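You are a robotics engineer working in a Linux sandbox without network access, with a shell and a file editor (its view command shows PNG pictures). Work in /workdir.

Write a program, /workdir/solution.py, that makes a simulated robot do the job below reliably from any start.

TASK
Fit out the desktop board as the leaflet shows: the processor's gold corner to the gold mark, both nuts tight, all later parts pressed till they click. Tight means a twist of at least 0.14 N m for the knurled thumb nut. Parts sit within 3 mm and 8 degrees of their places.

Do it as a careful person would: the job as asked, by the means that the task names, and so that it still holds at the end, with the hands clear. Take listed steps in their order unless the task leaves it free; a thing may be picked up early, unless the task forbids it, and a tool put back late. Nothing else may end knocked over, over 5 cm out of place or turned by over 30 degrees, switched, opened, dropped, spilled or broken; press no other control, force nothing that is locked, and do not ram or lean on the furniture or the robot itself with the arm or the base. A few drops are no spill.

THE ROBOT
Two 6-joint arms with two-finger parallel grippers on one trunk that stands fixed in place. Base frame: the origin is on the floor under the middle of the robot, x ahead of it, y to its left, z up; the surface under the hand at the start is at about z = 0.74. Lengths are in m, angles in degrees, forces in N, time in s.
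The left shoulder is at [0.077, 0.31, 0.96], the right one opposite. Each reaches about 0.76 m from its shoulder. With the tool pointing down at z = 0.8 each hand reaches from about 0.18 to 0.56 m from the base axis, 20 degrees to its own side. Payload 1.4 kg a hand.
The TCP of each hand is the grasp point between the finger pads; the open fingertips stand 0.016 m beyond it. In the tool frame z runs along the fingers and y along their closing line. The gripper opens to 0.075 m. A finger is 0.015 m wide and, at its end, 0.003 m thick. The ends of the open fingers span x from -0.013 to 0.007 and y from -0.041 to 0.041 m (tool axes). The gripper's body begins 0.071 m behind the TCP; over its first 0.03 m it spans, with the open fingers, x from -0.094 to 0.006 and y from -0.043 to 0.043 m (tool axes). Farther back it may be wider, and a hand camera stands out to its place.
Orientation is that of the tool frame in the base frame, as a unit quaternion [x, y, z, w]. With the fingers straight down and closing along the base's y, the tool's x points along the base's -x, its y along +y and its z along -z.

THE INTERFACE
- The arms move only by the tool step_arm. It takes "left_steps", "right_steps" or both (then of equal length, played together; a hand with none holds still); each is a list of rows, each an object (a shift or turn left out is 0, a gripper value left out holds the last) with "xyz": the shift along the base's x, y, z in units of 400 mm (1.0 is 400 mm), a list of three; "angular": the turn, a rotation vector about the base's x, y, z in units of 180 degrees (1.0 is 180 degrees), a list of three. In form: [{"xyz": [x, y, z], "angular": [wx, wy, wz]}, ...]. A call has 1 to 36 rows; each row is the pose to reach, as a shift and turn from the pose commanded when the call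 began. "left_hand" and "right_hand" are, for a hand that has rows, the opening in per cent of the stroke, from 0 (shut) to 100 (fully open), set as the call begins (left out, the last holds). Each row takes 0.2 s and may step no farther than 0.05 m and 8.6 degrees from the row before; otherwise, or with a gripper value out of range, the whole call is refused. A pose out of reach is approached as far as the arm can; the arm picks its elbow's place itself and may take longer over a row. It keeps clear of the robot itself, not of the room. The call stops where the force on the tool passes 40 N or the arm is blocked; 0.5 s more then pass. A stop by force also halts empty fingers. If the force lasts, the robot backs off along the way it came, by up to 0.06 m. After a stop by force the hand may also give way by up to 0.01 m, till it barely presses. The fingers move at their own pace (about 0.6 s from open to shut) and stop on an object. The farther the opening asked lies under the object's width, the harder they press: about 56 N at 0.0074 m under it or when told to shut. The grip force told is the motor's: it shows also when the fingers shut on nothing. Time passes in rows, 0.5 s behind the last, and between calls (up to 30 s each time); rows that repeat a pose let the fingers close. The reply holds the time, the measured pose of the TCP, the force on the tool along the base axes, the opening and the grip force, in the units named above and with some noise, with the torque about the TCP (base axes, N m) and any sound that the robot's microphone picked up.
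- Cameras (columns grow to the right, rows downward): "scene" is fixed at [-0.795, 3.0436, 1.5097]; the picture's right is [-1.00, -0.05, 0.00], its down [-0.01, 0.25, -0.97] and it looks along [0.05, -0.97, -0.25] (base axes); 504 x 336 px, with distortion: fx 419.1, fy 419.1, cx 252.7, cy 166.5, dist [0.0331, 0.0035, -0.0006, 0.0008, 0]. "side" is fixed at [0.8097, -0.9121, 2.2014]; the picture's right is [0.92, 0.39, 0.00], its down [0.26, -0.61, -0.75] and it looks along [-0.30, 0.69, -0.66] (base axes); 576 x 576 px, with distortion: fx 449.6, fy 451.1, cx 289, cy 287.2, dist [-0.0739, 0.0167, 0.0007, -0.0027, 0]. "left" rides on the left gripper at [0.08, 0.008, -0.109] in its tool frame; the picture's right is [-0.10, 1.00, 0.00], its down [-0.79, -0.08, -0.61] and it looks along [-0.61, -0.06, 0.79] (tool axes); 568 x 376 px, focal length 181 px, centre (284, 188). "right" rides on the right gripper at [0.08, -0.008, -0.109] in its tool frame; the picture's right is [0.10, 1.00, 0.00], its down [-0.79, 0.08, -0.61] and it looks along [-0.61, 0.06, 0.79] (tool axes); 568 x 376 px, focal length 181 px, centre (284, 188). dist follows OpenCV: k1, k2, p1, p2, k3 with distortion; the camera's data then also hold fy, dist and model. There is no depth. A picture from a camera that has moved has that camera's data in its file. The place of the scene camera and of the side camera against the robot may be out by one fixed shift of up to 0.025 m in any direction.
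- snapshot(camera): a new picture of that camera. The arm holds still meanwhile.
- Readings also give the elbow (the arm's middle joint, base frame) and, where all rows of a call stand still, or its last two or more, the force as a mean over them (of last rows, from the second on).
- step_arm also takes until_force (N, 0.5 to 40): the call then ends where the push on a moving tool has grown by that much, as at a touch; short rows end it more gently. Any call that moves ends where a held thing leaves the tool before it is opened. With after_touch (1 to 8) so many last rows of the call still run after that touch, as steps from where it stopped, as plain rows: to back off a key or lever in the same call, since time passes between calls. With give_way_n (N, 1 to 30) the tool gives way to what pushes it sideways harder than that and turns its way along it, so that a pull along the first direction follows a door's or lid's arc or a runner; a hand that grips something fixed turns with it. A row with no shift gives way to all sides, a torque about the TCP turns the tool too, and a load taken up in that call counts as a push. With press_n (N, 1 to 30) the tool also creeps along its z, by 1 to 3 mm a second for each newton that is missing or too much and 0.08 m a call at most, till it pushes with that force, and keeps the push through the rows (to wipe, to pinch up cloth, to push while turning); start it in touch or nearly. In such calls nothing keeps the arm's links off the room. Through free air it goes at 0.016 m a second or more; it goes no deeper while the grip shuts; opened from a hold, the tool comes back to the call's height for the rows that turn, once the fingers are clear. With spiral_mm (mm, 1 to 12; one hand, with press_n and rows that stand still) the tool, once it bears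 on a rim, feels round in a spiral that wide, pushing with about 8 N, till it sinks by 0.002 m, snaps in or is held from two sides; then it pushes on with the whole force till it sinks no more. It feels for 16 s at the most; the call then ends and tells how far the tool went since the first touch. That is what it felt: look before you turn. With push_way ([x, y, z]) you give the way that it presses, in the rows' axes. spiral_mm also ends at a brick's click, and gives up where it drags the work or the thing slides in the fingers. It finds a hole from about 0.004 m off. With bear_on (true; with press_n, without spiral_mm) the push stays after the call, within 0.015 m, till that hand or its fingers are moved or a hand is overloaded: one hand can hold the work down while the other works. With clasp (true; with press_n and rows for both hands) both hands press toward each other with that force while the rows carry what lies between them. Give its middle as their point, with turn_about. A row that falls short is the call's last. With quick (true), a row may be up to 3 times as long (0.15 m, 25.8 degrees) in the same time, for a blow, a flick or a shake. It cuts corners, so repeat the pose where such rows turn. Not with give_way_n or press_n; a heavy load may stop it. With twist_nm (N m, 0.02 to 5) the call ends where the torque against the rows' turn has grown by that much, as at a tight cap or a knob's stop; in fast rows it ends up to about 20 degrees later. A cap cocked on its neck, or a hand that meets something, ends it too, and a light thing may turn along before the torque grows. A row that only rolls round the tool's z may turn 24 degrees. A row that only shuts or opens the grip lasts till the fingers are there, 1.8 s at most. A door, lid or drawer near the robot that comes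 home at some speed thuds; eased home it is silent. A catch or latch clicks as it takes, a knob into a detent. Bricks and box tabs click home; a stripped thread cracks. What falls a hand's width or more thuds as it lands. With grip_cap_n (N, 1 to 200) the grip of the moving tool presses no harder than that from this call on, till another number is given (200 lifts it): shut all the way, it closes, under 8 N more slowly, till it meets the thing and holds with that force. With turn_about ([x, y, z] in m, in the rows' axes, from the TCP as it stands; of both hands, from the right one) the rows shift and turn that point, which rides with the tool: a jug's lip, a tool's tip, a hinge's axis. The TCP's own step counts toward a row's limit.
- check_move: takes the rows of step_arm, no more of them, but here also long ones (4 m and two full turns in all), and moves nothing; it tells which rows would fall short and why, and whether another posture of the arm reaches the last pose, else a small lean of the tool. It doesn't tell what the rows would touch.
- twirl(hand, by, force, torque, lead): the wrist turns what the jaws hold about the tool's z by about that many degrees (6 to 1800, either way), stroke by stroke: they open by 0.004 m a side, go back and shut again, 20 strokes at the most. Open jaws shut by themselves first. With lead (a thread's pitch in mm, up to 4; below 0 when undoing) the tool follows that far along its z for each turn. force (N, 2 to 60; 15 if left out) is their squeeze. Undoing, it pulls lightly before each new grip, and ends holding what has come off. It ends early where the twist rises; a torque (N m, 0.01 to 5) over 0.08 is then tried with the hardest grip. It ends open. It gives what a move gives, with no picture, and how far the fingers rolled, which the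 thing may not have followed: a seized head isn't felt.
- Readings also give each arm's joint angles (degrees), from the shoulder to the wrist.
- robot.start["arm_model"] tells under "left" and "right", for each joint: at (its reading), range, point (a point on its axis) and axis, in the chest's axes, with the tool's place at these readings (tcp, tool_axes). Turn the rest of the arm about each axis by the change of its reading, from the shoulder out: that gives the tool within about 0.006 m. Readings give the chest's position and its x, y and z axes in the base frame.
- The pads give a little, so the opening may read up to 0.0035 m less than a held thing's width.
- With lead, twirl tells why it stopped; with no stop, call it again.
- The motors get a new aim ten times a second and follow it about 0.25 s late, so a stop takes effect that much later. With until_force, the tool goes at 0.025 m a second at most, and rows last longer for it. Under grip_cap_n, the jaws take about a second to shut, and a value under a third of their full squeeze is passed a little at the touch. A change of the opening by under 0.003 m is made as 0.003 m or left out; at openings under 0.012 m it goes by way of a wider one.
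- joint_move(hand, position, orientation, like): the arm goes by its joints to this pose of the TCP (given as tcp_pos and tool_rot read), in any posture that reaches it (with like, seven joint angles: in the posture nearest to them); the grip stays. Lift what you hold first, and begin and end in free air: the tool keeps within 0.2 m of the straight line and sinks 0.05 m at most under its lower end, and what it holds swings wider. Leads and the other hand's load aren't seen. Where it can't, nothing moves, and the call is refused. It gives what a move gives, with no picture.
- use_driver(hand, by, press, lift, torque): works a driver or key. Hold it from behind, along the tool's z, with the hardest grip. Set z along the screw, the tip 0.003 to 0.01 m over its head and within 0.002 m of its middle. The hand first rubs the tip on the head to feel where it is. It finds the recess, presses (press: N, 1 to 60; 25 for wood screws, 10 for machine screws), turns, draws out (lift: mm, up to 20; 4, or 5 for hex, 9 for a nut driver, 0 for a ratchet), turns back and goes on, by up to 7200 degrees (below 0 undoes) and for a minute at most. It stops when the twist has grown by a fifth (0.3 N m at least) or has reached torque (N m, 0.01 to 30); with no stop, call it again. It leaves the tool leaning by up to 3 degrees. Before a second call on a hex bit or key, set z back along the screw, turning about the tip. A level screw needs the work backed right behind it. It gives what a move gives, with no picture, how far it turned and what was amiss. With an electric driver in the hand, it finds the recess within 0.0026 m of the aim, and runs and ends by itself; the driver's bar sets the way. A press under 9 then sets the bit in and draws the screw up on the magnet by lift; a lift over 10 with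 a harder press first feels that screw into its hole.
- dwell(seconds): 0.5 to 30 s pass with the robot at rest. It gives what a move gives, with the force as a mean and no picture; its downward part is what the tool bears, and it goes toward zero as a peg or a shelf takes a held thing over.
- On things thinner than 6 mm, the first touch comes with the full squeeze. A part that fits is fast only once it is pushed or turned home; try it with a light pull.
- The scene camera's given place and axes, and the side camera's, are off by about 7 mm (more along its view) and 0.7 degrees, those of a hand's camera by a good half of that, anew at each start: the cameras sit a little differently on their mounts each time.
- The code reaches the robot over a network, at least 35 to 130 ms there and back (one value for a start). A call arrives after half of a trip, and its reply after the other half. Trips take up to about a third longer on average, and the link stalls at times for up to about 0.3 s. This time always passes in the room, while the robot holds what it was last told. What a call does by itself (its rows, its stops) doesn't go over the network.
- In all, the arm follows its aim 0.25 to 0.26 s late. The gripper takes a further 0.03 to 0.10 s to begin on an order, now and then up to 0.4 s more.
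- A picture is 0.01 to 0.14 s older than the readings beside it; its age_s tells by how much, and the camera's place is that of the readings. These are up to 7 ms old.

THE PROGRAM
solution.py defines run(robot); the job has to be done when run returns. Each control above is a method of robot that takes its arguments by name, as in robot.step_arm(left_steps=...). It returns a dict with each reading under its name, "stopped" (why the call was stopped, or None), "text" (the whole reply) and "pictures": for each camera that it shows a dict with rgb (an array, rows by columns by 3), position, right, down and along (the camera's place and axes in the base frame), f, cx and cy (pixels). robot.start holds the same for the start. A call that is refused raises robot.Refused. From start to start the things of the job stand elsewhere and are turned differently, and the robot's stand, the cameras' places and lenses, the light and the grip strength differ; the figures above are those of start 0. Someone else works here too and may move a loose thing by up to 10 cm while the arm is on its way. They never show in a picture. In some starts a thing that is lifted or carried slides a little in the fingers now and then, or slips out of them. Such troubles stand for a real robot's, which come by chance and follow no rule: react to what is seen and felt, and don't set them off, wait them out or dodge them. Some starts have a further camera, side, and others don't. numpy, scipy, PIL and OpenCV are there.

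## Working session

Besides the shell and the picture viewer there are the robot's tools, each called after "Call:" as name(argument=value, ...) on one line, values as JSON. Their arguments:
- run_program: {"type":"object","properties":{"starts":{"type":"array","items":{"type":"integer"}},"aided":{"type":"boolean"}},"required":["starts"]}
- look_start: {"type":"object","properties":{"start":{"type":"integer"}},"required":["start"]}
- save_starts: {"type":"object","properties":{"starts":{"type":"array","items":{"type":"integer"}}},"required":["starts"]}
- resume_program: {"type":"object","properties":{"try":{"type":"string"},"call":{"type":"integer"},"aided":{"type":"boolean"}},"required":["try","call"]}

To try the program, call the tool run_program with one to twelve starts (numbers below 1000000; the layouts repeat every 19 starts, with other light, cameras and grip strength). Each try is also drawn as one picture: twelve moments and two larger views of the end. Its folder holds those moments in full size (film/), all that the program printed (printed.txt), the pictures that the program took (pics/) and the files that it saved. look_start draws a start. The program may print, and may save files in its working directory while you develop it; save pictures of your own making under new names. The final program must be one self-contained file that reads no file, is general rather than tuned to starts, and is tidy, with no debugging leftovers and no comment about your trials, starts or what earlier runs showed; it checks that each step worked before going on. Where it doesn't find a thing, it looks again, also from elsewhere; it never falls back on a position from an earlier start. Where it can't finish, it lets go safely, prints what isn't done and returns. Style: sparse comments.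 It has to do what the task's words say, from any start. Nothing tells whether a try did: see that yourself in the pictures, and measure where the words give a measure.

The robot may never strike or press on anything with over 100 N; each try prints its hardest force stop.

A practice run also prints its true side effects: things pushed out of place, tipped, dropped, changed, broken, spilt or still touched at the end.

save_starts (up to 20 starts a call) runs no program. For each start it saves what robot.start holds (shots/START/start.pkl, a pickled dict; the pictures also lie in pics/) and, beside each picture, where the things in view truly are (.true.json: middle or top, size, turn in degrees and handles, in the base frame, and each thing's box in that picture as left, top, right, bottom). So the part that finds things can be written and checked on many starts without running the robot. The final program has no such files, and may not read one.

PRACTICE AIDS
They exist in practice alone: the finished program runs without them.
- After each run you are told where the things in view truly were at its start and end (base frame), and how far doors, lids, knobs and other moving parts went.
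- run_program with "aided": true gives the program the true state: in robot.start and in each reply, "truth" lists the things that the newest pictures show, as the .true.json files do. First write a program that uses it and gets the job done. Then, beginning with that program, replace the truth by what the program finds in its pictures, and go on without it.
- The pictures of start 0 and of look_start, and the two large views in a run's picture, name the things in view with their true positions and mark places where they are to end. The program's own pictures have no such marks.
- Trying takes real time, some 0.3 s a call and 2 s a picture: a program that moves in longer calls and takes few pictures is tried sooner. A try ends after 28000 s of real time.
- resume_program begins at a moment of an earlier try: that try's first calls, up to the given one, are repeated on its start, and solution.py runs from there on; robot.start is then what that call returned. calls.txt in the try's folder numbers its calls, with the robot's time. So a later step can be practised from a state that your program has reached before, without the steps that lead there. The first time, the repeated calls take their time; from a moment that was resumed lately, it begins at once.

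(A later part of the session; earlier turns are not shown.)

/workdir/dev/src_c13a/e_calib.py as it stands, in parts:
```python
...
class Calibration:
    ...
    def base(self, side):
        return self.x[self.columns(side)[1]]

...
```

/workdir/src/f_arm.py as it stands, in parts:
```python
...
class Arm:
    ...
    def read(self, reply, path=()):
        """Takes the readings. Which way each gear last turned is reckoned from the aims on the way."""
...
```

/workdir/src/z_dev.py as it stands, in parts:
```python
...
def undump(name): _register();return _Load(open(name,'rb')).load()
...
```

```bash
cd /workdir && cat src/n_look.py src/p_seat.py
```

```text
# ---------------------------------------------------------------- looking

def about(T, point, covariance):
    """The covariance of a pose from one about a point, both in the outer axes."""
    A = carry(T[:3, 3] - point)
    return A @ covariance @ A.T


def lying_doubt(part, T, across, up, tilt, yaw):
    return about(T, apply(T, part.model.middle), spread(np.array([across, across, up]), np.array([tilt, tilt, yaw])))


class Lookout:
    """Both hands as carriers of cameras."""

    def __init__(self, robot):
        self.cal = Calibration({side: nominal_mount(side) for side in SIDE})
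        self.hands = {side: Hand(robot, side, self.cal) for side in SIDE}
        for side, hand in self.hands.items():
            hand.other = self.hands[OTHER[side]]
        self.steps, self.scene, self.watching = leaflet(), None, False
        self.kinds = [kind for step in self.steps for kind in step]

    def go(self, hand, T, terrain, opening=None):
        self.watching = False
        hand.other.park(terrain)
        hand.travel(T, terrain, opening)

    def sight_fingers(self, view):
        """Tells the calibration where the camera sits, from the fingers in its picture."""
        camera, blocked = view.camera, view.blocked
        view.camera, view.blocked = self.cal.mount(view.side), blocked | (np.arange(HEIGHT) >= 232)[:, None]
        fit = Fit(fingers(view.opening), np.eye(4), spread(8, 0.8), [view],
                  rounds=(1, 1) if self.cal.fingers[view.side] else (3, 2, 1, 1))
        if fit.share > 0.6:
            noise = np.linalg.inv(fit.information + np.linalg.inv(spread(30, 5))) + spread(0.2, 0.2)
            self.cal.add_fingers(view.side, inv(view.camera) @ fit.T, np.linalg.inv(noise))
            self.cal.solve()
        view.camera, view.blocked = camera, blocked

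    def sight_board(self, hand):
        """Takes a picture for the calibration and for finding things."""
        view, cal = hand.look(), self.cal
        self.sight_fingers(view)
        hand.frame(view)
        if cal.sightings[hand.side]:
            fit = Fit(BOARD, cal.board, 4 * view.doubt, [view], view.hand, (2, 1, 1))
        else:
            fit = max((Fit(BOARD, cal.board, view.doubt, [view], view.hand, (3, 2, 2, 1, 1), T)
                       for T in search_board(view)[:2] + [cal.board]), key=lambda f: f.share)
        note('sight', hand.side, fit.share, fit.count)
        if fit.share > 0.55 and fit.count > 60:
            cal.add_board(view, fit)
            view.board = inv(view.camera) @ fit.T
            cal.solve(3)
        return view

    def board_in(self, hand, view):
        """The board's pose as this picture shows it."""
        scene = self.scene
        held = [(h.part.model, h.load) for h in self.hands.values() if h.part is not None]
        fit = Fit(BOARD, scene.board, 4 * view.doubt + spread(0.5, 0.1), [view], view.hand + held + scene.things(), (2, 1, 1))
        note('board', fit.share, fit.count, difference(fit.T, scene.board))
        return fit

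    def look(self, hand):
        """A picture taken in free air, which also serves the calibration."""
        view = hand.look()
        fit = self.board_in(hand, view)
        if fit.share > 0.6 and fit.count > 150:
            self.cal.add_board(view, fit)
            self.cal.solve(1)
            hand.frame(view)
        return view

    def viewpoints(self, hand, terrain, target, distance):
        """Free poses of the tool that show a place, each with its readings and the cost of its distance and posture."""
        radial, mount = np.arctan2(*(target - shoulder(hand.side))[1::-1]), self.cal.mount(hand.side)
        yaw, tilt, roll, right, down, far = np.random.default_rng(0).uniform(
            (-50 * DEG, -20 * DEG, -108 * DEG, -0.8, -0.75, 0), (50 * DEG, 70 * DEG, 108 * DEG, 0.8, -0.2, 1), (12000, 6)).T
        R, far = pointing(radial + yaw, tilt, roll), 1 + 1.3 * far ** 2
        sight = (R @ mount[:3, :3] @ np.c_[right, down, 1 + 0 * far][..., None])[..., 0]
        sight /= norm(sight)[:, None]
        T = pose(R, target - sight * (distance * far)[:, None] - R @ mount[:3, 3])
        q, room = self.cal.reach(hand.side, T)
        cost = 2 * (far - 1) + 0.6 * right ** 2 + 2 * (down + 0.3) ** 2 + 0.1 * norm(q - hand.q) + 0.1 * abs(roll)
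        ok = np.flatnonzero(room > 6 * DEG)
        ok = ok[terrain.headroom(T[ok], hand.balls(0.075)[::2]) > hand.ROOM + 0.001]
        return T[ok], q[ok], cost[ok], sight[ok]

    def viewpoint(self, hand, terrain, target, distance, unlike=(), along=Z):
        """The cost and the tool's pose for a steep, free view of a place, unlike some others and fairly along an axis."""
        T, _, cost, sight = self.viewpoints(hand, terrain, target, distance)
        ray = target - sight[:, None] * np.linspace(0.03, distance, 25)[:, None]
        cost = cost + 4 * (1 + sight[:, 2]) + 3 * (terrain.distance(ray).min(1) < 0.003) + 6 * lack(abs(sight @ along), 0.75)
        for view in unlike:
            cost += 3 * lack(norm(target - sight * distance - view.camera[:3, 3]), distance)
        return (cost.min(), T[cost.argmin()]) if len(cost) else (np.inf, None)

    def crossing_view(self, holder, tool, terrain, unlike=()):
        """The other tool's pose for a view of the held part that adds the most to the holder's own, if there is one."""
        hand, kind, load = holder.other, holder.part.kind, tool @ holder.grasp.G[0]
        target, mount = apply(load, kind.model.middle * (1, 1, 0.7)), self.cal.mount(holder.other.side)
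        T, q, cost, sight = self.viewpoints(hand, terrain, target, 0.13 + 0.5 * kind.radius)
        own = target - (tool @ self.cal.mount(holder.side))[:3, 3]
        cost = cost / 2 - np.log(1.01 - (sight @ own / norm(own)) ** 2) + 2 * lack(-sight[:, 2], 0.5)
        for other in unlike:
            cost += 4 * lack(norm((T @ mount)[:, :3, 3] - (other @ mount)[:3, 3]), 0.12)
        ok = np.argsort(cost)
        ok = ok[hand.room(q[ok], terrain, 0.075, 0.028) > hand.ROOM][:600] if len(ok) else ok
        seen = in_view(kind, load, (T[ok] @ mount)[:, :3, 3], [(tool, holder.opening)], terrain)
        return T[ok[np.argmin(cost[ok] - 2 * np.log(seen + 0.01))]] if len(ok) else None

    def table_places(self, side):
        return apply(self.cal.board, np.array([(0.12, 0.2, 0), (0.1, 0.37, 0), (-0.16, 0.33, 0), (-0.17, 0.1, 0)]) * (1, SIDE[side], 1))

    def survey(self):
        cal, views = self.cal, []
        overhead = Terrain([], 0.83)
        self.hands['left'].drive([self.hands['left'].parking])
        for side in ('right', 'left'):
            hand, s = self.hands[side], SIDE[side]
            hand.travel(pose(pointing(-15 * s * DEG, 25 * DEG), (0.44, 0.09 * s - 0.05, 0.95)), overhead)
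            views.append(self.sight_board(hand))
            for yaw, tilt, roll, (x, y, z) in ((45, 10, -50, (-0.07, 0.07, 0.9)), (10, 45, 20, (0.05, 0.09, 0.9)),
                                               (30, 15, 80, (-0.08, 0.1, 0.91))):
                T = pose(pointing(-s * yaw * DEG, tilt * DEG, -s * roll * DEG), cal.board[:3, 3] * (1, 1, 0) + (x, s * y, z))
                while cal.reach(side, T)[1] < 6 * DEG:
                    T = shifted(T, 0.03 * (shoulder(side) - T[:3, 3]) * (1, 1, 0))
                hand.travel(T, overhead)
                views.append(self.sight_board(hand))
            if len(cal.sightings[side]) < 2:
                raise Stuck('the board was not found')
            terrain = Terrain([(Model([box((170, 400), 640, (0, 300), WHITE)]), cal.board)], 0.825)
            for place in self.table_places(side):
                hand.travel(self.viewpoint(hand, terrain, place, 0.22)[1], terrain)
                views.append(self.sight_board(hand))
            hand.park(terrain)
        for view in views:
            self.hands[view.side].frame(view)
        self.scene = Scene(cal.board, self.kinds, views)
        self.take_stock(views)

    def take_stock(self, views):
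        """Finds all loose parts anew, with closer looks at what is in doubt or was out of sight."""
        scene, visited = self.scene, [np.zeros(3)]
        loose = [part for part in scene.parts if part.state == 'loose']
        for rounds in range(3):
            scene.find(loose, views)
            places = [part.middle for part in loose if part.T is not None and part.trust < 0.45]
            if any(part.trust < 0.3 for part in loose):
                places += scene.unexplained(views)
            before = len(views)
            note('stock', ' '.join('%s(%d,%d)%.2f' % (p.kind.name[:6], *p.middle[:2] * 1e3, p.trust) if p.T is not None else p.kind.name + '?' for p in loose))
            for place in sorted(places, key=lambda p: p[1])[:10 * (rounds < 2)]:
                if norm(np.array(visited) - place).min() > 0.045:
                    visited.append(place)
                    views = views + self.glance(place, 0.16)
            if len(views) == before:
                break

    def glance(self, place, distance, *wishes):
        """A picture of a place from close by, with the free hand that sees it best, as a list of one or none."""
        terrain = self.scene.terrain()
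        (_, T), hand = min(((self.viewpoint(hand, terrain, place, distance, *wishes), hand) for hand in self.hands.values()
                            if hand.part is None), key=lambda o: o[0][0] + norm(place - shoulder(o[1].side)))
        if T is None:
            return []
        self.go(hand, T, terrain, 0.075)
        return [self.look(hand)]

    def close_up(self, part, unlike):
        along = part.T[:3, 2] if part.kind.name == 'buzzer' else Z
        return self.glance(part.middle, 0.125 + 0.7 * part.kind.radius, unlike, along)

    def examine(self, part, views):
        """Sets the part's pose from close pictures. Tells whether it is there."""
        scene, kind, around = self.scene, part.kind, self.scene.around([part])
        others, guesses = lambda view: view.hand + around, [(part.T, 1)]
        doubts = {'home': ((3, 0.7, 0.5, 2), (7, 1, 2, 4)), 'astray': ((2, 2, 3, 3), (6, 4, 12, 12)),
                  'loose': ((3, 0.7, 1.5, 6), (5, 1, 4, 12))}[part.state]
        if part.state == 'loose':
            found = scene.search(kind, views, part.middle, 0.006 + 0.15 * kind.radius, scene.hider([part]), 4)
            guesses = [(scene.settle(kind, T), share) for T, _, share in found if share > max(0.12, found[0][2] - 0.25)]
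        fits = [(seek(kind, T, *[lying_doubt(part, T, *doubt) for doubt in doubts], views, others), share) for T, share in guesses]
        fits.sort(key=lambda f: -f[0].worth - 0.5 * f[1])
        note('examine', kind.name, [(f.look, f.share, share) for f, share in fits], fits and fits[0][0].T, view=views[-1], show=[(part.model, f.T) for f, _ in fits])
        if not fits or not fits[0][0].sure or fits[0][0].look + fits[0][1] / 2 < 0.65:
            return False
        part.T = dot_up(kind, fits[0][0].T, views, others)
        return True

    def locate(self, part):
        """Sets the part's pose from close by. Where it isn't found, the search goes wider and wider."""
        scene, views, wider = self.scene, [], 0
        for tries in range(12):
            if part.T is not None:
                close = self.close_up(part, ())
                scene.review(close, part)
                if close and self.examine(part, close):
                    return
                again = self.close_up(part, close)
                if again and self.examine(part, again):
                    return
                views += close + again
                if part.state == 'home' and tries == 0:
                    pad = scene.pads[part.home[0]][1]
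                    views += [view for x in (-0.08, 0.08) for view in self.glance(apply(pad, x * X), 0.24)]
                    scene.find_pad(part.home[0], views, scene.grounds(views))
                    note('pad', difference(scene.pads[part.home[0]][1], pad))
                else:
                    part.decoys += [part.middle] * (part.state == 'loose')
                    part.lose(part.middle if wider == 0 else part.last)
            elif wider == 0 and part.last is not None:
                wider, views = 1, views + self.glance(part.last, 0.26)
            elif wider == 1:
                wider = 2
                for shift in 0.08 * np.array([X, Y, -X, -Y]):
                    views += self.glance(part.last + shift, 0.2)
            else:
                if wider > 3:
                    part.decoys = []
                if wider > 5:
                    break
                self.take_stock([view for side in SIDE for place in self.table_places(side) for view in self.glance(place, 0.22)])
                views, wider = [], wider + 2
            if part.T is None and views:
                scene.find([p for p in scene.parts if p.T is None], views)
                note('refind', part.T)
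        raise Stuck('the %s was not found' % part.kind.name)

    def in_hand(self, hand, views, around):
        """Measures how the hand holds its part. The first view is its own."""
        kind, tool, n = hand.part.kind, views[0].tool, len(views)
        axes, T, others = np.kron(np.eye(2), tool[:3, :3]), tool @ hand.prior, lambda view: view.hand + around
        doubts = [about(T, apply(tool, ANCHOR), axes @ spread(np.array(shift), np.array(angle)) @ axes.T) for shift, angle in (
            ((1.2 * n, 0.4, n), (0.5 * n, 1.5, 0.5 * n)), ((4, 0.6, 4), (3, 7, 3)))]
        fit = seek(kind, T, *doubts, views, others)
        for view in views: note('in hand', '%.2f/%.2f/%.1f' % (fit.look, fit.share, fit.seen) + '!' * fit.surprise, difference(inv(tool) @ fit.T, hand.prior), view=view, show=[(hand.part.model, fit.T)])
        if fit.surprise and not fit.sure:
            hand.grasp.G[0] = hand.prior
            return fit
        righted = dot_up(kind, fit.T, views, others)
        hand.grasp.G[0] = inv(tool) @ righted
        if fit.surprise or righted is not fit.T:
            hand.prior = hand.grasp.G[0].copy()
        return fit

    def watch(self, holder, tool, terrain, unlike=()):
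        """Sets the free hand where its camera shows the held part from another side."""
        hand, T = holder.other, self.crossing_view(holder, tool, terrain, unlike)
        note('watch', T)
        self.watching = T is not None
        if self.watching:
            hand.travel(T, terrain, 0.075)

    def side_views(self, hand, board):
        """The watching hand's picture, if there is one, placed to agree with this pose of the board."""
        if not self.watching:
            return []
        view = hand.other.look()
        fit = self.board_in(hand.other, view)
        shift = board @ inv(fit.T)
        view.camera, view.hand[0] = shift @ view.camera, (view.hand[0][0], shift @ view.tool)
        return [view] * bool(fit.share > 0.5 and fit.count > 80)

    def sight_seat(self, hand, free=False):
        """Measures the held part and the board together. Tells the board's pose and the part's fit."""
        view, scene = self.look(hand) if free else hand.look(), self.scene
        fit = self.board_in(hand, view)
        board = fit.T if fit.share > 0.5 else scene.board
        seated = [(p.model, board @ inv(scene.board) @ p.T) for p in scene.parts if p.state == 'seated']
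        return board, self.in_hand(hand, [view] + self.side_views(hand, board), [(BOARD, board)] + seated)


# ---------------------------------------------------------------- seating

SEARCH = MM * np.array([(0, 0, 0)] * 2 + [(r * np.cos(a), r * np.sin(a), 0) for r, a in zip(
    0.6 * np.sqrt(np.arange(2, 24)), np.arange(22) * 137.5 * DEG)])
TIP = np.array([-0.75, 0, 14.6]) * MM
NUT_OPENING, PITCH, STROKE_STEP, LOOSE_TURNS, MOST_TURNS = 0.032, 0.0008, 6.9 * DEG, 5.9, 12


class Fitter(Handler):
    """Sets parts into their seats, presses them home and turns the nuts."""

    def line_up(self, hand, entry, terrain, board):
        """Brings the part just over its entry, so that the shoulder alone will lower it in. Tells the board's pose."""
        def miss():
            point = apply(board, entry[:3, 3])
            swing, gap = jacobian(hand.side, hand.q, point)[:3, 1], hand.load[:3, 3] - point
            note('line up', (gap - swing * gap[2] / swing[2])[:2], gap[2])
            return norm(gap - swing * gap[2] / swing[2]) + max(-gap[2], 0) + max(gap[2] - 0.008, 0)

        for tries in range(10):
            q = self.cal.readings(hand.side, board @ entry @ inv(hand.grasp.G[0]))
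            q[1] += 0.004 / jacobian(hand.side, q, apply(board, entry[:3, 3]))[2, 1]
            hand.run_in(self.cal.tool(hand.side, q), terrain)
            if miss() < 0.0011 + 0.0001 * tries:
                board = self.sight_seat(hand)[0]
                if miss() < 0.0007 + 0.0001 * tries:
                    break
        return board

    def seating(self, hand, seats, terrain):
        """The cost of bringing the held part home in its present grasp, if need be but for a last press, and the best seat."""
        for short in (0, 0.002):
            cost, twin = rate_stations(self.cal, hand.side, hand.grasp, shifted(seats, short * Z), terrain, LETTING_GO)
            if np.isfinite(cost[0]):
                break
        return cost + 1500 * short, twin[0]

    def present(self, hand, entry, terrain):
        """Holds the part over its entry, where both cameras make it out. Tells the board's pose."""
        self.go(hand, shifted(self.scene.board @ entry, 0.02 * Z) @ inv(hand.grasp.G[0]), terrain)
        tried = []
        for _ in range(3):
            self.watch(hand, shifted(hand.tool, -0.018 * Z), terrain, tried)
            board, fit = self.sight_seat(hand, True)
            if fit.sure or not self.watching:
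                break
            tried.append(hand.other.tool)
        if fit.look < 0.3:
            raise Stuck('the %s cannot be made out in the fingers' % hand.part.kind.name)
        return board

    def seat(self, hand, seat, terrain, offsets):
        """Tries to set the held part into a seat, which is given in the board's frame. Tells whether it went in and was let go."""
        part, kind = hand.part, hand.part.kind
        entry, stop, first = shifted(seat, kind.entry * Z), shifted(seat, kind.stop * Z), hand.grasp.G[0].copy()
        board = self.present(hand, entry, terrain)
        for offset in offsets:
            distance, angle = kind.apart(hand.grasp.G[0], first)
            if angle > 10 * DEG or (distance > 0.003 or angle > 4 * DEG) and np.isinf(self.seating(hand, (board @ seat)[None], terrain)[0]):
                break
            board = self.line_up(hand, shifted(entry, offset), terrain, board)
            point, clicks = apply(board, seat[:3, 3]), hand.clicks
            home = self.cal.readings(hand.side, board @ shifted(stop, offset) @ inv(hand.grasp.G[0]))
            hand.push(5, point, hand.sink(hand.load[2, 3] - point[2] - kind.entry + 0.001, point))
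            hand.push(10, point, home)
            inside = hand.clicks > clicks
            if not inside:
                felt = hand.load[2, 3] - point[2] + 0.0023
                seen = self.sight_seat(hand)[0]
                miss = difference(hand.load, seen @ seat)
                note('peck', offset, felt, miss, hand.force)
                inside = (felt + 2 * miss[2]) / 3 < (kind.entry + kind.stop) / 2 + 0.0005 and norm(miss[:2]) < 0.0025
            if inside and kind.clicks:
                hand.press(point, home, clicks)
            hand.relax(point)
            if inside and kind.clicks and hand.clicks == clicks:
                seen = self.sight_seat(hand)[0]
                miss = difference(hand.load, seen @ seat)
                inside = miss[2] < kind.entry - 0.0007 and norm(miss[:2]) < 0.002
                note('no click', miss, inside)
            if inside or hand.clicks > clicks:
                self.release(hand, self.scene.board @ stop, terrain, 'seated')
                part.fast, part.turns = hand.clicks > clicks, 0
                return True
            hand.glide(shifted(hand.tool, (point[2] + kind.entry + 0.01 - hand.load[2, 3]) * Z))
        hand.glide(shifted(hand.tool, 0.02 * Z))
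        return False

    def sits(self, part, view):
        """Looks whether a part that was let go sits in its seat, or so that a press can bring it home."""
        scene, kind, views = self.scene, part.kind, [view]
        high, askew = (kind.entry, 8 * DEG) if kind.clicks else (min(kind.entry / 2, 0.003), 3.5 * DEG)
        while True:
            view, hand = views[-1], self.hands[views[-1].side]
            fit = self.board_in(hand, view)
            board = fit.T if fit.share > 0.5 else scene.board
            shift = board @ inv(scene.board)
            T, around = shift @ part.T, [(model, shift @ T) for model, T in scene.around([part])]
            doubts, both = [lying_doubt(part, T, *doubt) for doubt in ((0.7, 1.5, 2, 2), (4, 3, 8, 8))], [view] + self.side_views(hand, board)
            fit = seek(kind, T, *doubts, both, lambda v: v.hand + around)
            miss = fit.T[:3, 3] - T[:3, 3]
            for view in both: note('sits', '%.2f/%.2f/%.1f' % (fit.look, fit.share, fit.seen) + '!' * fit.surprise, difference(fit.T, T), view=view, show=[(part.model, fit.T)])
            if fit.sure and norm(miss[:2]) < 0.002 and miss[2] < high and kind.apart(fit.T, T)[1] < askew:
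                return True
            more = self.close_up(part, views) if len(views) < 3 else []
            if not more:
                break
            views += more
        part.T, part.state = inv(shift) @ fit.T if fit.sure else part.T, 'astray'
        return False

    def press_home(self, part):
        """Presses on a part with the shut fingers till it clicks. Tells the hand that did."""
        terrain, found = self.scene.terrain(), []
        top = part.T[:3, 3].copy()
        top[2] = terrain.height(top, 2)
        yaw, tilt, roll = [g.ravel() * DEG for g in np.meshgrid(np.arange(-30, 31, 15), np.arange(-20, 56, 5), np.arange(-90, 91, 30))]
        for hand in self.hands.values():
            R = pointing(np.arctan2(*(top - shoulder(hand.side))[1::-1]) + yaw, tilt, roll)
            T = pose(R, top - R @ TIP + np.outer(abs(R[:, 2, :2]) @ (0.00625, 0.0027), Z))
            room = np.minimum(*[self.cal.reach(hand.side, shifted(T, rise * Z))[1] for rise in (0, 0.02)])
            free = terrain.clearance(shifted(T, 0.005 * Z), hand_balls(0)[12:])
            cost = np.where((room > DEG) & (free > 0.003), 2 * lack(room, 12 * DEG) + 2 * lack(free, 0.008), np.inf)
            cost += abs(tilt) + 0.3 * abs(roll) + abs(yaw * tilt) + 2 * norm(top - shoulder(hand.side))
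            found.append((cost.min(), hand, T[cost.argmin()]))
        cost, hand, T = min(found, key=lambda f: f[0])
        if not np.isfinite(cost):
            raise Stuck('the %s is out of reach for a press' % part.kind.name)
        self.go(hand, shifted(T, 0.02 * Z), terrain, 0)
        fit, clicks = self.board_in(hand, self.look(hand)), hand.clicks
        if fit.share > 0.5:
            T = fit.T @ inv(self.scene.board) @ T
        for tries in range(4):
            hand.run_in(shifted(T, 0.004 * Z), terrain)
            if norm(hand.tool[:2, 3] - T[:2, 3]) < 0.0015:
                break
        point = apply(T, TIP)
        home = hand.sink(hand.tool[2, 3] - T[2, 3], point)
        hand.push(8, point, home)
        hand.press(point, home, clicks)
        for force in (35, 42):
            if hand.clicks == clicks:
                hand.shove(force, point, home)
        hand.relax(point)
        hand.glide(shifted(hand.tool, 0.02 * Z))
        part.fast = hand.clicks > clicks
        note('pressed', hand.side, T, part.fast)
        return hand

    def strokes(self, part, home):
        """The hand that can turn a nut the farthest at one go, and its poses in the nut's frame from first to last."""
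        terrain, found = self.scene.terrain([part]), []
        for hand, depth, tilt in itertools.product(self.hands.values(), (0.012, 0.009, 0.006), np.arange(-20, 51, 5) * DEG):
            radial = np.arctan2(*(home[:3, 3] - shoulder(hand.side))[1::-1])
            R = pointing(radial + np.arange(22, -23, -1) * STROKE_STEP, tilt)
            T = pose(R, home[:3, 3] + (part.model.high[2] - depth) * Z - R @ ANCHOR)
            room = np.minimum(*[self.cal.reach(hand.side, shifted(T, rise * Z))[1] for rise in (0, 0.03)])
            free = terrain.clearance(T, hand_balls(NUT_OPENING))
            ease = np.minimum(room / (20 * DEG), free / 0.008)
            for count in (7, 11, 15, 19):
                least = np.lib.stride_tricks.sliding_window_view(ease, count).min(1)
                if least.max() > 0.2:
                    worth = np.log(count) - 2 * lack(least.max(), 1) + 60 * depth - 0.4 * abs(tilt)
                    found.append((worth, hand, inv(home) @ T[least.argmax():][:count]))
        if not found:
            raise Stuck('the nut is out of reach')
        return max(found, key=lambda f: f[0])[1:]

    def screw(self, part, most):
        """Turns a nut stroke by stroke, till it has made so many turns or is tight."""
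        home = self.scene.board @ part.seat
        hand, stroke = self.strokes(part, home)
        terrain, stops = self.scene.terrain(), 0
        height = lambda: max(part.kind.stop - PITCH * part.turns, 0)
        note('strokes', hand.side, len(stroke), home @ stroke[0])
        self.go(hand, shifted(home @ stroke[0], (height() + 0.03) * Z), terrain, NUT_OPENING)
        fit = self.board_in(hand, self.look(hand))
        place = pose(home[:3, :3], apply(fit.T, part.seat[:3, 3])) if fit.share > 0.5 else home
        hand.run_in(shifted(place @ stroke[0], height() * Z), terrain, -Z, 0.02)
        while True:
            path = [self.cal.readings(hand.side, T) for T in shifted(place @ stroke, height() * Z)]
            gap = hand.tool[:3, 3] - self.cal.tool(hand.side, path[0])[:3, 3]
            if not hand.shut() or hand.opening < 0.012:
                part.state = 'astray'
                break
            start = hand.tool
            aims = [aim + hand.bearing(-3 * Z, place[:3, 3], q) - hand.aim_for(q) for aim, q in zip(hand.ahead(path), path[1:])]
            reply = hand.drive(aims, twist_nm=0.2 + 0.08 * stops)
            turned = -difference(hand.tool, start)[5]
            part.turns += turned / (2 * np.pi)
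            note('stroke', gap, hand.opening, turned / DEG, reply[hand.side + '_ft_torque'][2] * 100, part.turns)
            stops = stops + 1 if 'torque' in (reply['stopped'] or '') else 0
            part.fast = stops >= (2 if part.turns > LOOSE_TURNS - 0.3 else 4)
            if part.fast or part.turns > most:
                break
            back = path[:max(int(turned / STROKE_STEP), 1)][::-1]
            hand.drive([hand.aim_for(hand.q)] * 3 + hand.ahead([hand.q] + back), opening=NUT_OPENING)
        hand.drive([hand.aim_for(hand.q)] * 3, opening=NUT_OPENING)
        hand.glide(shifted(hand.tool, 0.035 * Z))
        part.T = shifted(home, height() * Z)
        if part.turns > MOST_TURNS:
            part.state = 'astray'
```

```bash
cd /workdir && cat src/h_seek.py; cat b.sh; cat n.sh; ls runs | tail -8
```

```text
# ---------------------------------------------------------------- finding a part's pose from a rough guess

class Pattern:
    """What a part looks like in one view, for rating many poses near a given one."""

    def __init__(self, kind, T, view, others, reach):
        self.kind, self.camera, self.count = kind, view.camera, 0
        self.frame = frame = window(view.camera, apply(T, kind.model.corners), reach)
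        if min(frame[2] - frame[0], frame[3] - frame[1]) < 12:
            return
        colours, face, near, _ = render([(kind.plain, T)], view.camera, frame)
        colours[0] = 400
        drawn = blur(shrink(colours[face], 2), 0.7)
        at, normals = Edges.strongest(drawn, np.ones(drawn.shape[:2], bool), 1, 200)
        if len(at) < 8:
            return
        depth = 1 / np.maximum(cv2.dilate(near, np.ones((7, 7)))[2 * at[:, 1].astype(int), 2 * at[:, 0].astype(int)], 1)
        edges = apply(inv(T), view.camera[:3, 3] + rays(view.camera, at + frame[:2]) * depth[:, None])
        doubled = np.c_[normals[:, 0] ** 2 - normals[:, 1] ** 2, 2 * normals[:, 0] * normals[:, 1]]
        weights = 1 / (np.exp(-norm(at[:, None] - at) ** 2 / 60) * (1.2 + doubled @ doubled.T)).sum(1) ** 0.7
        self.doubled, self.count = np.float32(doubled * weights[:, None] / weights.sum()), len(at)
        inside = np.argwhere(cv2.erode(np.uint8(face > 0), np.ones((3, 3))))
        inside = np.random.default_rng(0).permutation(inside if len(inside) else np.argwhere(face > 0))[:80]
        faces = apply(inv(T), view.camera[:3, 3] + rays(view.camera, (inside[:, ::-1] - 0.5) / 2 + frame[:2]) / near[tuple(inside.T)][:, None])
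        self.points = np.float32(np.vstack([edges, faces]).T)
        palette, self.shades = np.unique(kind.plain.colours[face[tuple(inside.T)] - 1], axis=0, return_inverse=True)
        self.read(view, others, palette)

    def read(self, view, others, palette):
        """Maps of the picture: the way its edges run, how well it goes with each colour, and what hides the part."""
        image, frame = view.crop(self.frame), self.frame
        gx, gy = [cv2.Scharr(blur(np.sqrt(image + 8), 0.7), cv2.CV_32F, *d) / 32 for d in ((1, 0), (0, 1))]
        xx, yy, xy = (gx * gx).sum(2), (gy * gy).sum(2), (gx * gy).sum(2)
        ways = np.dstack([xx - yy, 2 * xy]) / (xx + yy + 0.06)[..., None]
        seen = tones(blur(image, 0.6))
        alike = np.array([np.exp(likeness(seen, 0.8 * colour, 0.7, 0.35, 0.1) / 2) for colour in palette])
        alike -= alike.mean((1, 2), keepdims=True)
        front = render(others, view.camera, frame, 1)[2] + 1000 * np.float32(view.blocked[frame[1]:frame[3], frame[0]:frame[2]])
        border = ((1, 1), (1, 1))
        self.ways = [np.pad(w, border + ((0, 0),)) for w in (1.5 * blur(ways, 1.8), ways)]
        self.alike, self.front = np.pad(alike, ((0, 0),) + border), np.pad(front, border)

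    def rate(self, poses, fine):
        """How well the edges and colours agree, and the share of the edges that is in sight."""
        M, n = np.float32(inv(self.camera) @ poses), self.count
        local = M[:, :3, :3] @ self.points + M[:, :3, 3:]
        near = 1 / np.maximum(local[:, 2], 0.004)
        u, v = [np.clip(local[:, k] * near * FOCAL + np.float32(CENTRE[k] - self.frame[k] + 1.5), 0,
                        self.front.shape[1 - k] - 1).astype(np.int32) for k in (0, 1)]
        shown = self.front[v, u] < near * 1.005
        edges = np.einsum('pnk,nk->pn', self.ways[fine][v[:, :n], u[:, :n]], self.doubled)
        colours = self.alike[self.shades.ravel(), v[:, n:], u[:, n:]] * shown[:, n:]
        return np.array([(edges * shown[:, :n]).sum(1) + colours.mean(1) / 2, shown[:, :n] @ norm(self.doubled)])


def seek(kind, prior, narrow, wide, views, others):
    """The best fit of a part's pose. It most likely lies within the narrow covariance, else within the wide one.

    The fit's look tells how well it agrees with what is in sight, and seen how much of the part that is."""
    root, chance = np.linalg.cholesky(wide), np.random.default_rng(0)
    place = lambda steps: pose(rotmat(steps @ root[3:].T) @ prior[:3, :3], prior[:3, 3] + steps @ root[:3].T)
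    corners = kind.model.boxes.reshape(-1, 3)[::1 + len(kind.model.boxes) // 3]
    pixels = lambda poses: np.hstack([project(v.camera, apply(poses, corners)) for v in views])
    motion = (pixels(place(np.eye(6))) - pixels(prior[None])).reshape(6, -1)
    metric = 2 * motion @ motion.T / motion.shape[1]
    patterns = [Pattern(kind, prior, v, others(v), min(6 + 2 * np.sqrt(np.trace(metric)), 40)) for v in views]
    rated = lambda poses, fine: np.array([np.zeros((2, len(poses)))] + [p.rate(poses, fine) for p in patterns if p.count])

    def rate(steps, fine):
        agreement, seen = rated(place(steps), fine).sum(0) / len(views)
        return agreement - 0.25 * seen - 0.006 * (steps ** 2).sum(1)

    def distinct(steps, scores, apart, count):
        kept = []
        while len(kept) < count and np.isfinite(scores.max()):
            kept.append(scores.argmax())
            gaps = steps - steps[kept[-1]]
            scores = np.where(((gaps @ metric) * gaps).sum(1) < apart ** 2, -np.inf, scores)
        return steps[kept]

    steps = chance.normal(size=(1200, 6)) * np.linspace(0, 1.5, 1200)[:, None]
    steps = distinct(steps, rate(steps, 0), 2, 30)
    for size, fine, count in ((1.3, 0, 30), (1, 0, 16), (0.7, 1, 16), (0.5, 1, 10), (0.35, 1, 10)):
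        shakes = chance.normal(size=(len(steps), 20, 6)) @ np.linalg.cholesky(np.linalg.inv(metric / size ** 2 + 6 * np.eye(6))).T
        tries = steps[:, None] + shakes * np.minimum(np.arange(20) / 10, 1)[:, None]
        scores = rate(tries.reshape(-1, 6), fine).reshape(len(steps), -1)
        steps = distinct(tries[np.arange(len(steps)), scores.argmax(1)], scores.max(1), 1.2, count)
    scores = rate(steps, 1)
    fits = [Fit(kind.model, prior, wide, views, others, (1, 1), T) for T in place(steps[scores > scores.max() - 0.08][:2])]
    fits.append(Fit(kind.model, prior, narrow, views, others, (1, 1)))
    for fit in fits:
        agreement, seen = rated(fit.T[None], 1)[..., 0].T
        fit.look, fit.seen, fit.surprise = agreement.sum() / (seen.sum() + 0.08), seen.max(), fit is not fits[-1]
        fit.worth = rate(np.linalg.solve(root, difference(fit.T, prior))[None], 1)[0] + fit.share / 3 - 0.09 * fit.surprise
        fit.sure = fit.look > 0.33 and fit.look + fit.share / 2 > 0.72 + 0.1 * fit.surprise and fit.seen > 0.15
    return max(fits, key=lambda f: f.worth)


def dot_up(kind, T, views, others):
    """The buzzer's pose, turned end for end if the pictures show its dot on the other end. Other parts stay as they are."""
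    vote, model = 0, kind.model
    rings = np.array([r * rz(a * 30 * DEG)[0] for r in (0, 0.001, 0.002, 0.0042) for a in range(12)])
    for view, end in itertools.product(views * (kind.name == 'buzzer'), (1, -1)):
        points = apply(T, rings + model.middle + end * (model.high[2] - model.middle[2]) * Z)
        back, frame = view.camera[:3, 3] - points[0], window(view.camera, points, 2)
        facing = end * T[:3, 2] @ back / norm(back)
        if facing > 0.4 and in_sight(view, points, view.blocked).all():
            u, v = np.round(project(view.camera, points) - frame[:2]).astype(int).T
            if render(others(view), view.camera, frame, 1)[2][v, u].max() < 1 / apply(inv(view.camera), points)[:, 2].min():
                grey = view.crop(frame).mean(2)[v, u]
                vote += end * facing * np.clip(np.log(grey[:36].max() / np.median(grey[36:]) / 1.45), -0.2, 0.3)
                note('dot', end, facing, grey[:36].max(), np.median(grey[36:]))
    return T @ pose(rx(np.pi), 2 * model.middle) if vote < -0.04 else T
#!/bin/sh
# b.sh RUN from to : brief notes
awk -v a=${2:-0} -v b=${3:-99999} '$1+0>=a && $1+0<=b || !($1+0)' runs/$1*/notes.txt | sed -E 's/^([0-9]+) [0-9]+s /\1 /' | grep -v -E "^[0-9]+ (board|line up|push|watch|saved|stroke |sight|stock)" | uniq | sed -E 's/ y\[[^]]*\]//g; s/\[ +/[/g; s/ +/ /g; s/\((left|right) hand\): the force on the tool passed its limit//; s/\(the readings are from after the stop\)//; s/out of reach, approached as far as the arm can//' | awk '{k=$2; if(k=="in"){printf "%s ih%s ", $1,$4; next} if(k=="again"){printf "%s ag%s ",$1,$3; next} if(k=="arrive"){printf "%s%s%s ",$3,$4,$5; next} print}' | cut -c1-240
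#!/bin/sh
# n.sh RUN from to : notes between calls
awk -v a=${2:-0} -v b=${3:-99999} '$1+0>=a && $1+0<=b || !($1+0)' /workdir/runs/$1*/notes.txt | cut -d' ' -f1,3- | sed 's/  */ /g; s/\[ /[/g' | cut -c1-170
034_start8
035_start3
035_start4
035_start7
036_start19
036_start23
036_start24
036_start30
```

```bash
cd /workdir && grep -h " shut " runs/036_*/notes.txt | cut -d' ' -f1,3- | tr '\n' ';'; echo; cat tools/lg.py | head -30; cat tools/dev.py | head -40; cat t85.py | head -40
```

```text
66 shut 68.4mm [69.]mm 56;80 shut 0.4mm [1.2]mm 56;93 shut 0.4mm [1.2]mm 54;106 shut 0.4mm [1.2]mm 54;124 shut 15.6mm [16.5]mm 56;132 shut 0.8mm [1.2]mm 56;76 shut 68.3mm [69.]mm 50;116 shut 15.6mm [16.5]mm 50;124 shut 1.0mm [1.2]mm 50;90 shut 68.3mm [69.]mm 59;115 shut 68.7mm [69.]mm 59;154 shut 18.4mm [16.5]mm 59;165 shut 1.0mm [1.2]mm 59;82 shut 47.3mm [48.]mm 52;90 shut 1.0mm [1.2]mm 52;135 shut 15.6mm [49.6]mm 52;181 shut 65.5mm [66.5]mm 52;189 shut 1.0mm [1.2]mm 52;
# usage: lg.py RUN from to : raw log lines
import sys
exec(open('/workdir/tools/base.py').read());exec(open('/workdir/src/z_dev.py').read())
run=glob.glob('runs/%s*'%sys.argv[1])[0];SH,LG=undump(run+'/log.pkl')
for n,name,kw,r in LG:
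    if int(sys.argv[2])<=n<=int(sys.argv[3]) and name!='snapshot':
        s=sys.argv[4] if len(sys.argv)>4 else 'right'
        print(n,name[:5],{k:v for k,v in kw.items() if k in('press_n','left_hand','right_hand','twist_nm')},np.array(r[s+'_tcp_pos'])*1e3,np.array(r[s+'_ft_force']),r[s+'_grip_width'],extra(r)[:150])
exec(open('/workdir/tools/base.py').read());exec(open('/workdir/src/z_dev.py').read())
def note(*a,view=None,show=()):
    if a[0]!='run': print(' '.join(fmt(x) for x in a))
class NoRobot:
    start=None;Refused=Exception
def job_of(run,name='state'): return resume(NoRobot(),glob.glob('runs/%s*'%run)[0]+'/%s.pkl'%name)
def put(hand,T,opening=None):
    hand.q=hand.aim=hand.cal.readings(hand.side,T)
    if opening is not None: hand.opening=opening
def synth(job,camera,extra=()):
    th=job.scene.around()+list(extra)
    for h in job.hands.values():
        th+=[(fingers(h.opening),h.tool),(palm(h.opening),h.tool)]+([(h.part.model,h.load)] if h.part else [])
    th=[(m,T) for m,T in th if apply(inv(camera)@T,m.corners)[:,2].min()>0.003 or m is BOARD]
    c,f,n,o=render(th,camera,(0,0,568,376),1);c[0]=MAT
    return np.clip(c[f],0,255).astype(np.uint8)[::-1,::-1].copy()
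exec(open('/workdir/tools/dev.py').read())
import time
def fresh(run,name='after_survey'):
    job=job_of(run,name)
    for p in job.scene.parts:
        k=[q for q in job.scene.parts if q.kind is p.kind].index(p);p.seat,p.turns,p.decoys=p.kind.seats[k],0,[]
    return job
if __name__=='__main__':
  job=fresh('034_start4');part=nth(job,'video card',0)
  for p in job.scene.parts:
    if p is not part: p.T=job.scene.board@p.seat;p.state='seated'
  class Done(Exception): pass
  def lift(hand,part,entry,grasp,*a):
    print(hand.side,fmt(part.T@inv(entry.G[0])),entry.width,grasp.width);raise Done
  job.lift=lift;B=job.scene.board.copy();T0=part.T.copy()
  for dx,dy in ((0,0),(.05,0),(.05,.055),(.05,-.1),(.1,0)):
    job.scene.board=shifted(B,np.array([dx,dy,0]));part.T=shifted(T0,np.array([dx,dy,0]))
    for p in job.scene.parts:
        if p is not part: p.T=job.scene.board@p.seat
    job.scene.walls=[];t=time.time();pl=job.planner(part);k=pl.ends['right'].argmin()
    print(dx,dy,{s:e.min().round(1) for s,e in pl.ends.items()},pl.grasps.width[k],fmt(pl.seats[0]@inv(pl.grasps.G[k])))
    try: job.pick(part,pl)
    except (Done,Stuck) as e: print(repr(e),round(time.time()-t))
```

```bash
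cd /workdir && grep -n "def network_card" -A22 src/c_models.py; grep -n "def video_card" -A14 src/c_models.py; grep -n "FINGER_BALLS\|def opened\|def hand_distance\|def hand_balls" src/*.py | head -8
```

```text
155:def network_card():
156-    return [box(2, (-46, 22), (5, 48), GREEN), box(2, (-13, -7.4), (0, 5), GOLD), box(2, (-4.2, 13), (0, 5), GOLD),
157-            box((-15, 1), (-47, -45.8), (4.5, 54), SILVER), box((-15, -1), (-45.8, -30), (6, 20), SILVER),
158-            box((-13, -1), (-3, 15), (8, 26), BLACK)]
159-
160-
161-def video_card():
162-    solids = [box(2, (-65.5, 80.4), (5, 66.5), (60, 64, 64)), box((-15.5, -1), (-56, 74.5), (6.5, 63.3), BLACK),
163-              box((-16, 1), (-66.6, -65.4), (4.5, 70), SILVER), box((-12.3, -3.5), (-49, 68.5), (30, 63.6), (95, 180, 120), hard=False),
164-              box(2, (-42.4, -26), (0, 5), GOLD), box(2, (-22.5, 42.4), (0, 5), GOLD)]
165-    return solids + [disc((y, 34), 16, (-15.7, -2), (75, 125, 85), 0, False) for y in (-22.5, 43.5)]
166-
167-
168-FINGER = ((14.6, -7, 0.05, 2.7), (-12.2, -30.5, 0.85, 7.5), (-54, -67.6, 3.5, 24.7), (-62, -75, 3.8, 25))
169-
170-
171-def fingers(opening):
172-    """Both fingers in the tool frame, from sections that give z, the back's x, and the inner and outer y."""
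173-    sections = [[((back, 5.5), s * (opening / MM / 2 + np.array([inner, outer])), z) for z, back, inner, outer in FINGER]
174-                for s in (1, -1)]
175-    return Model([taper(a, b, BLACK) for finger in sections for a, b in zip(finger, finger[1:])])
176-
177-
161:def video_card():
162-    solids = [box(2, (-65.5, 80.4), (5, 66.5), (60, 64, 64)), box((-15.5, -1), (-56, 74.5), (6.5, 63.3), BLACK),
163-              box((-16, 1), (-66.6, -65.4), (4.5, 70), SILVER), box((-12.3, -3.5), (-49, 68.5), (30, 63.6), (95, 180, 120), hard=False),
164-              box(2, (-42.4, -26), (0, 5), GOLD), box(2, (-22.5, 42.4), (0, 5), GOLD)]
165-    return solids + [disc((y, 34), 16, (-15.7, -2), (75, 125, 85), 0, False) for y in (-22.5, 43.5)]
166-
167-
168-FINGER = ((14.6, -7, 0.05, 2.7), (-12.2, -30.5, 0.85, 7.5), (-54, -67.6, 3.5, 24.7), (-62, -75, 3.8, 25))
169-
170-
171-def fingers(opening):
172-    """Both fingers in the tool frame, from sections that give z, the back's x, and the inner and outer y."""
173-    sections = [[((back, 5.5), s * (opening / MM / 2 + np.array([inner, outer])), z) for z, back, inner, outer in FINGER]
174-                for s in (1, -1)]
175-    return Model([taper(a, b, BLACK) for finger in sections for a, b in zip(finger, finger[1:])])
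src/g_terrain.py:65:FINGER_BALLS, BODY_BALLS = finger_outline(), body_outline()
src/g_terrain.py:69:def opened(balls, opening):
src/g_terrain.py:73:def hand_balls(opening):
src/g_terrain.py:74:    return np.vstack([opened(FINGER_BALLS, opening), opened(SLIDER_BALLS, opening), BODY_BALLS])
src/g_terrain.py:77:def hand_distance(points, opening, slack=0):
src/k_grasp.py:80:        points = np.stack([apply(inv(G), opened(FINGER_BALLS, width + play)[..., :3]) for play in plays])
src/l_plan.py:40:    fingers = opened(FINGER_BALLS, grasps.width[held[ok]] + slack)
src/l_plan.py:58:        balls = [opened(FINGER_BALLS[:12], other.width), opened(FINGER_BALLS[::3], other.width + HANDING),
```

```bash
cd /workdir && cat > /tmp/w.py <<'E'
exec(open('/workdir/tools/base.py').read());exec(open('/workdir/src/z_dev.py').read())
import collections
for run in sorted(glob.glob('runs/03[2-6]_*')):
    try: SH,LG=undump(run+'/log.pkl')
    except Exception as e: continue
    c=collections.Counter()
    for n,name,kw,r in LG:
        for s in('left','right'):
            w=r.get(s+'_grip_width')
            if w is not None and w<0.003: c[(s[0],round(w*1e4),int(r[s+'_finger_force']//3*3))]+=1
    print(run[5:],sorted(c.items())[:9])
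E
python3 /tmp/w.py | cut -c1-260; sed -n 40,93p src/g_terrain.py
```

```text
032_start4 [(('l', 0, 33), 9), (('l', 0, 36), 47), (('l', 0, 39), 4), (('r', 0, 36), 46), (('r', 0, 39), 2)]
034_start3 [(('l', 0, 45), 46), (('l', 20, 57), 4), (('l', 20, 60), 8), (('r', 0, 39), 20), (('r', 0, 42), 3), (('r', 0, 45), 11)]
034_start4 [(('l', 0, 36), 22), (('l', 20, 48), 58), (('r', 0, 33), 24), (('r', 0, 36), 27), (('r', 0, 39), 1)]
034_start7 [(('l', 20, 54), 11), (('r', 0, 39), 21), (('r', 0, 42), 62), (('r', 11, 54), 9), (('r', 13, 54), 1)]
034_start8 [(('l', 0, 36), 2), (('l', 0, 39), 10), (('l', 20, 48), 71), (('l', 20, 51), 75), (('r', 0, 36), 1), (('r', 0, 39), 24), (('r', 10, 48), 6), (('r', 10, 51), 9)]
035_start3 []
035_start4 [(('l', 10, 48), 7)]
035_start7 []
036_start19 [(('r', 4, 51), 1), (('r', 4, 54), 2), (('r', 8, 54), 17), (('r', 12, 54), 8)]
036_start23 [(('r', 10, 48), 48)]
036_start24 [(('r', 10, 57), 21)]
036_start30 [(('r', 5, 51), 15), (('r', 10, 51), 17), (('r', 12, 51), 8)]
        points = apply(poses, balls[..., :3])
        return (np.minimum(self.distance(points), points[..., 2] - TABLE_Z - 0.025) - balls[..., 3]).min(-1)


def finger_outline():
    z, back, inner, outer = np.array(FINGER)[::-1].T
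    points = []
    for level in (15, 11, 7, 2, -4, -12, -21, -31, -42, -54):
        rear = np.interp(level, z, back)
        for x in np.linspace(rear, 5.5, 3 + int(-rear / 22)):
            for y in (np.interp(level, z, inner), np.interp(level, z, outer))[7 < level < 15:]:
                points += [(x, s * y, level, 0) for s in (1, -1)]
    return np.array(points) * MM


def body_outline():
    """The gripper's body, the camera with its bracket, and the wrist."""
    points = [(x, y, -71, 0) for x in np.linspace(-94, 6, 6) for y in np.linspace(-43, 43, 5)]
    points += [(x, y, -101, 0) for x in (-94, -44, 6) for y in (-44, 0, 44)]
    points += [(87, 0, -118, 19), (62, 0, -133, 10), (35, 0, -149, 10), (8, 0, -160, 14)]
    points += [(-44 + 24 * np.cos(a), 24 * np.sin(a), z, 16) for a in np.arange(6) * np.pi / 3 for z in (-125, -165, -200)]
    return np.array(points) * MM


LINK_RADIUS = 0.05
FINGER_BALLS, BODY_BALLS = finger_outline(), body_outline()
SLIDER_BALLS = MM * np.array([(x, y, z, 0) for x in (-78, -50, -22, 6) for y in (-26, 26) for z in (-62, -76)])


def opened(balls, opening):
    return balls + np.sign(balls) * (0, 0.5, 0, 0) * np.asarray(opening)[..., None, None]


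def hand_balls(opening):
    return np.vstack([opened(FINGER_BALLS, opening), opened(SLIDER_BALLS, opening), BODY_BALLS])


def hand_distance(points, opening, slack=0):
    """How far points in the tool frame are from the fingers, which may open by slack, and from the rest of the hand."""
    x, y, z = np.moveaxis(points, -1, 0) / np.float32(MM)
    y = abs(y)
    gap = y - opening / MM / 2
    outer = np.maximum(5.3 - 0.18 * z, 2.5 - 0.41 * z) + slack / MM / 2
    finger = np.max([x - 5.5, 0.66 * z - 0.75 * x - 14.9, z - 15, -76 - z, -gap, gap - outer], 0)
    body = np.max([x - 14, -94 - x, np.minimum(y - 44, gap - 26 - slack / MM / 2), z + 60, -230 - z], 0)
    camera = np.max([x - 106, -x, y - 20, z + 99, -175 - z], 0)
    return finger * MM, np.minimum(body, camera) * MM


def link_balls(side, q):
    """Balls of LINK_RADIUS along the upper arm and the forearm."""
    origins = chain(side, q)[1]
    return np.stack([origins[..., j, :] * (1 - t) + origins[..., j + 1, :] * t
                     for j in (1, 2) for t in (0.25, 0.5, 0.75, 1)] + [origins[..., 4, :]], -2)
```

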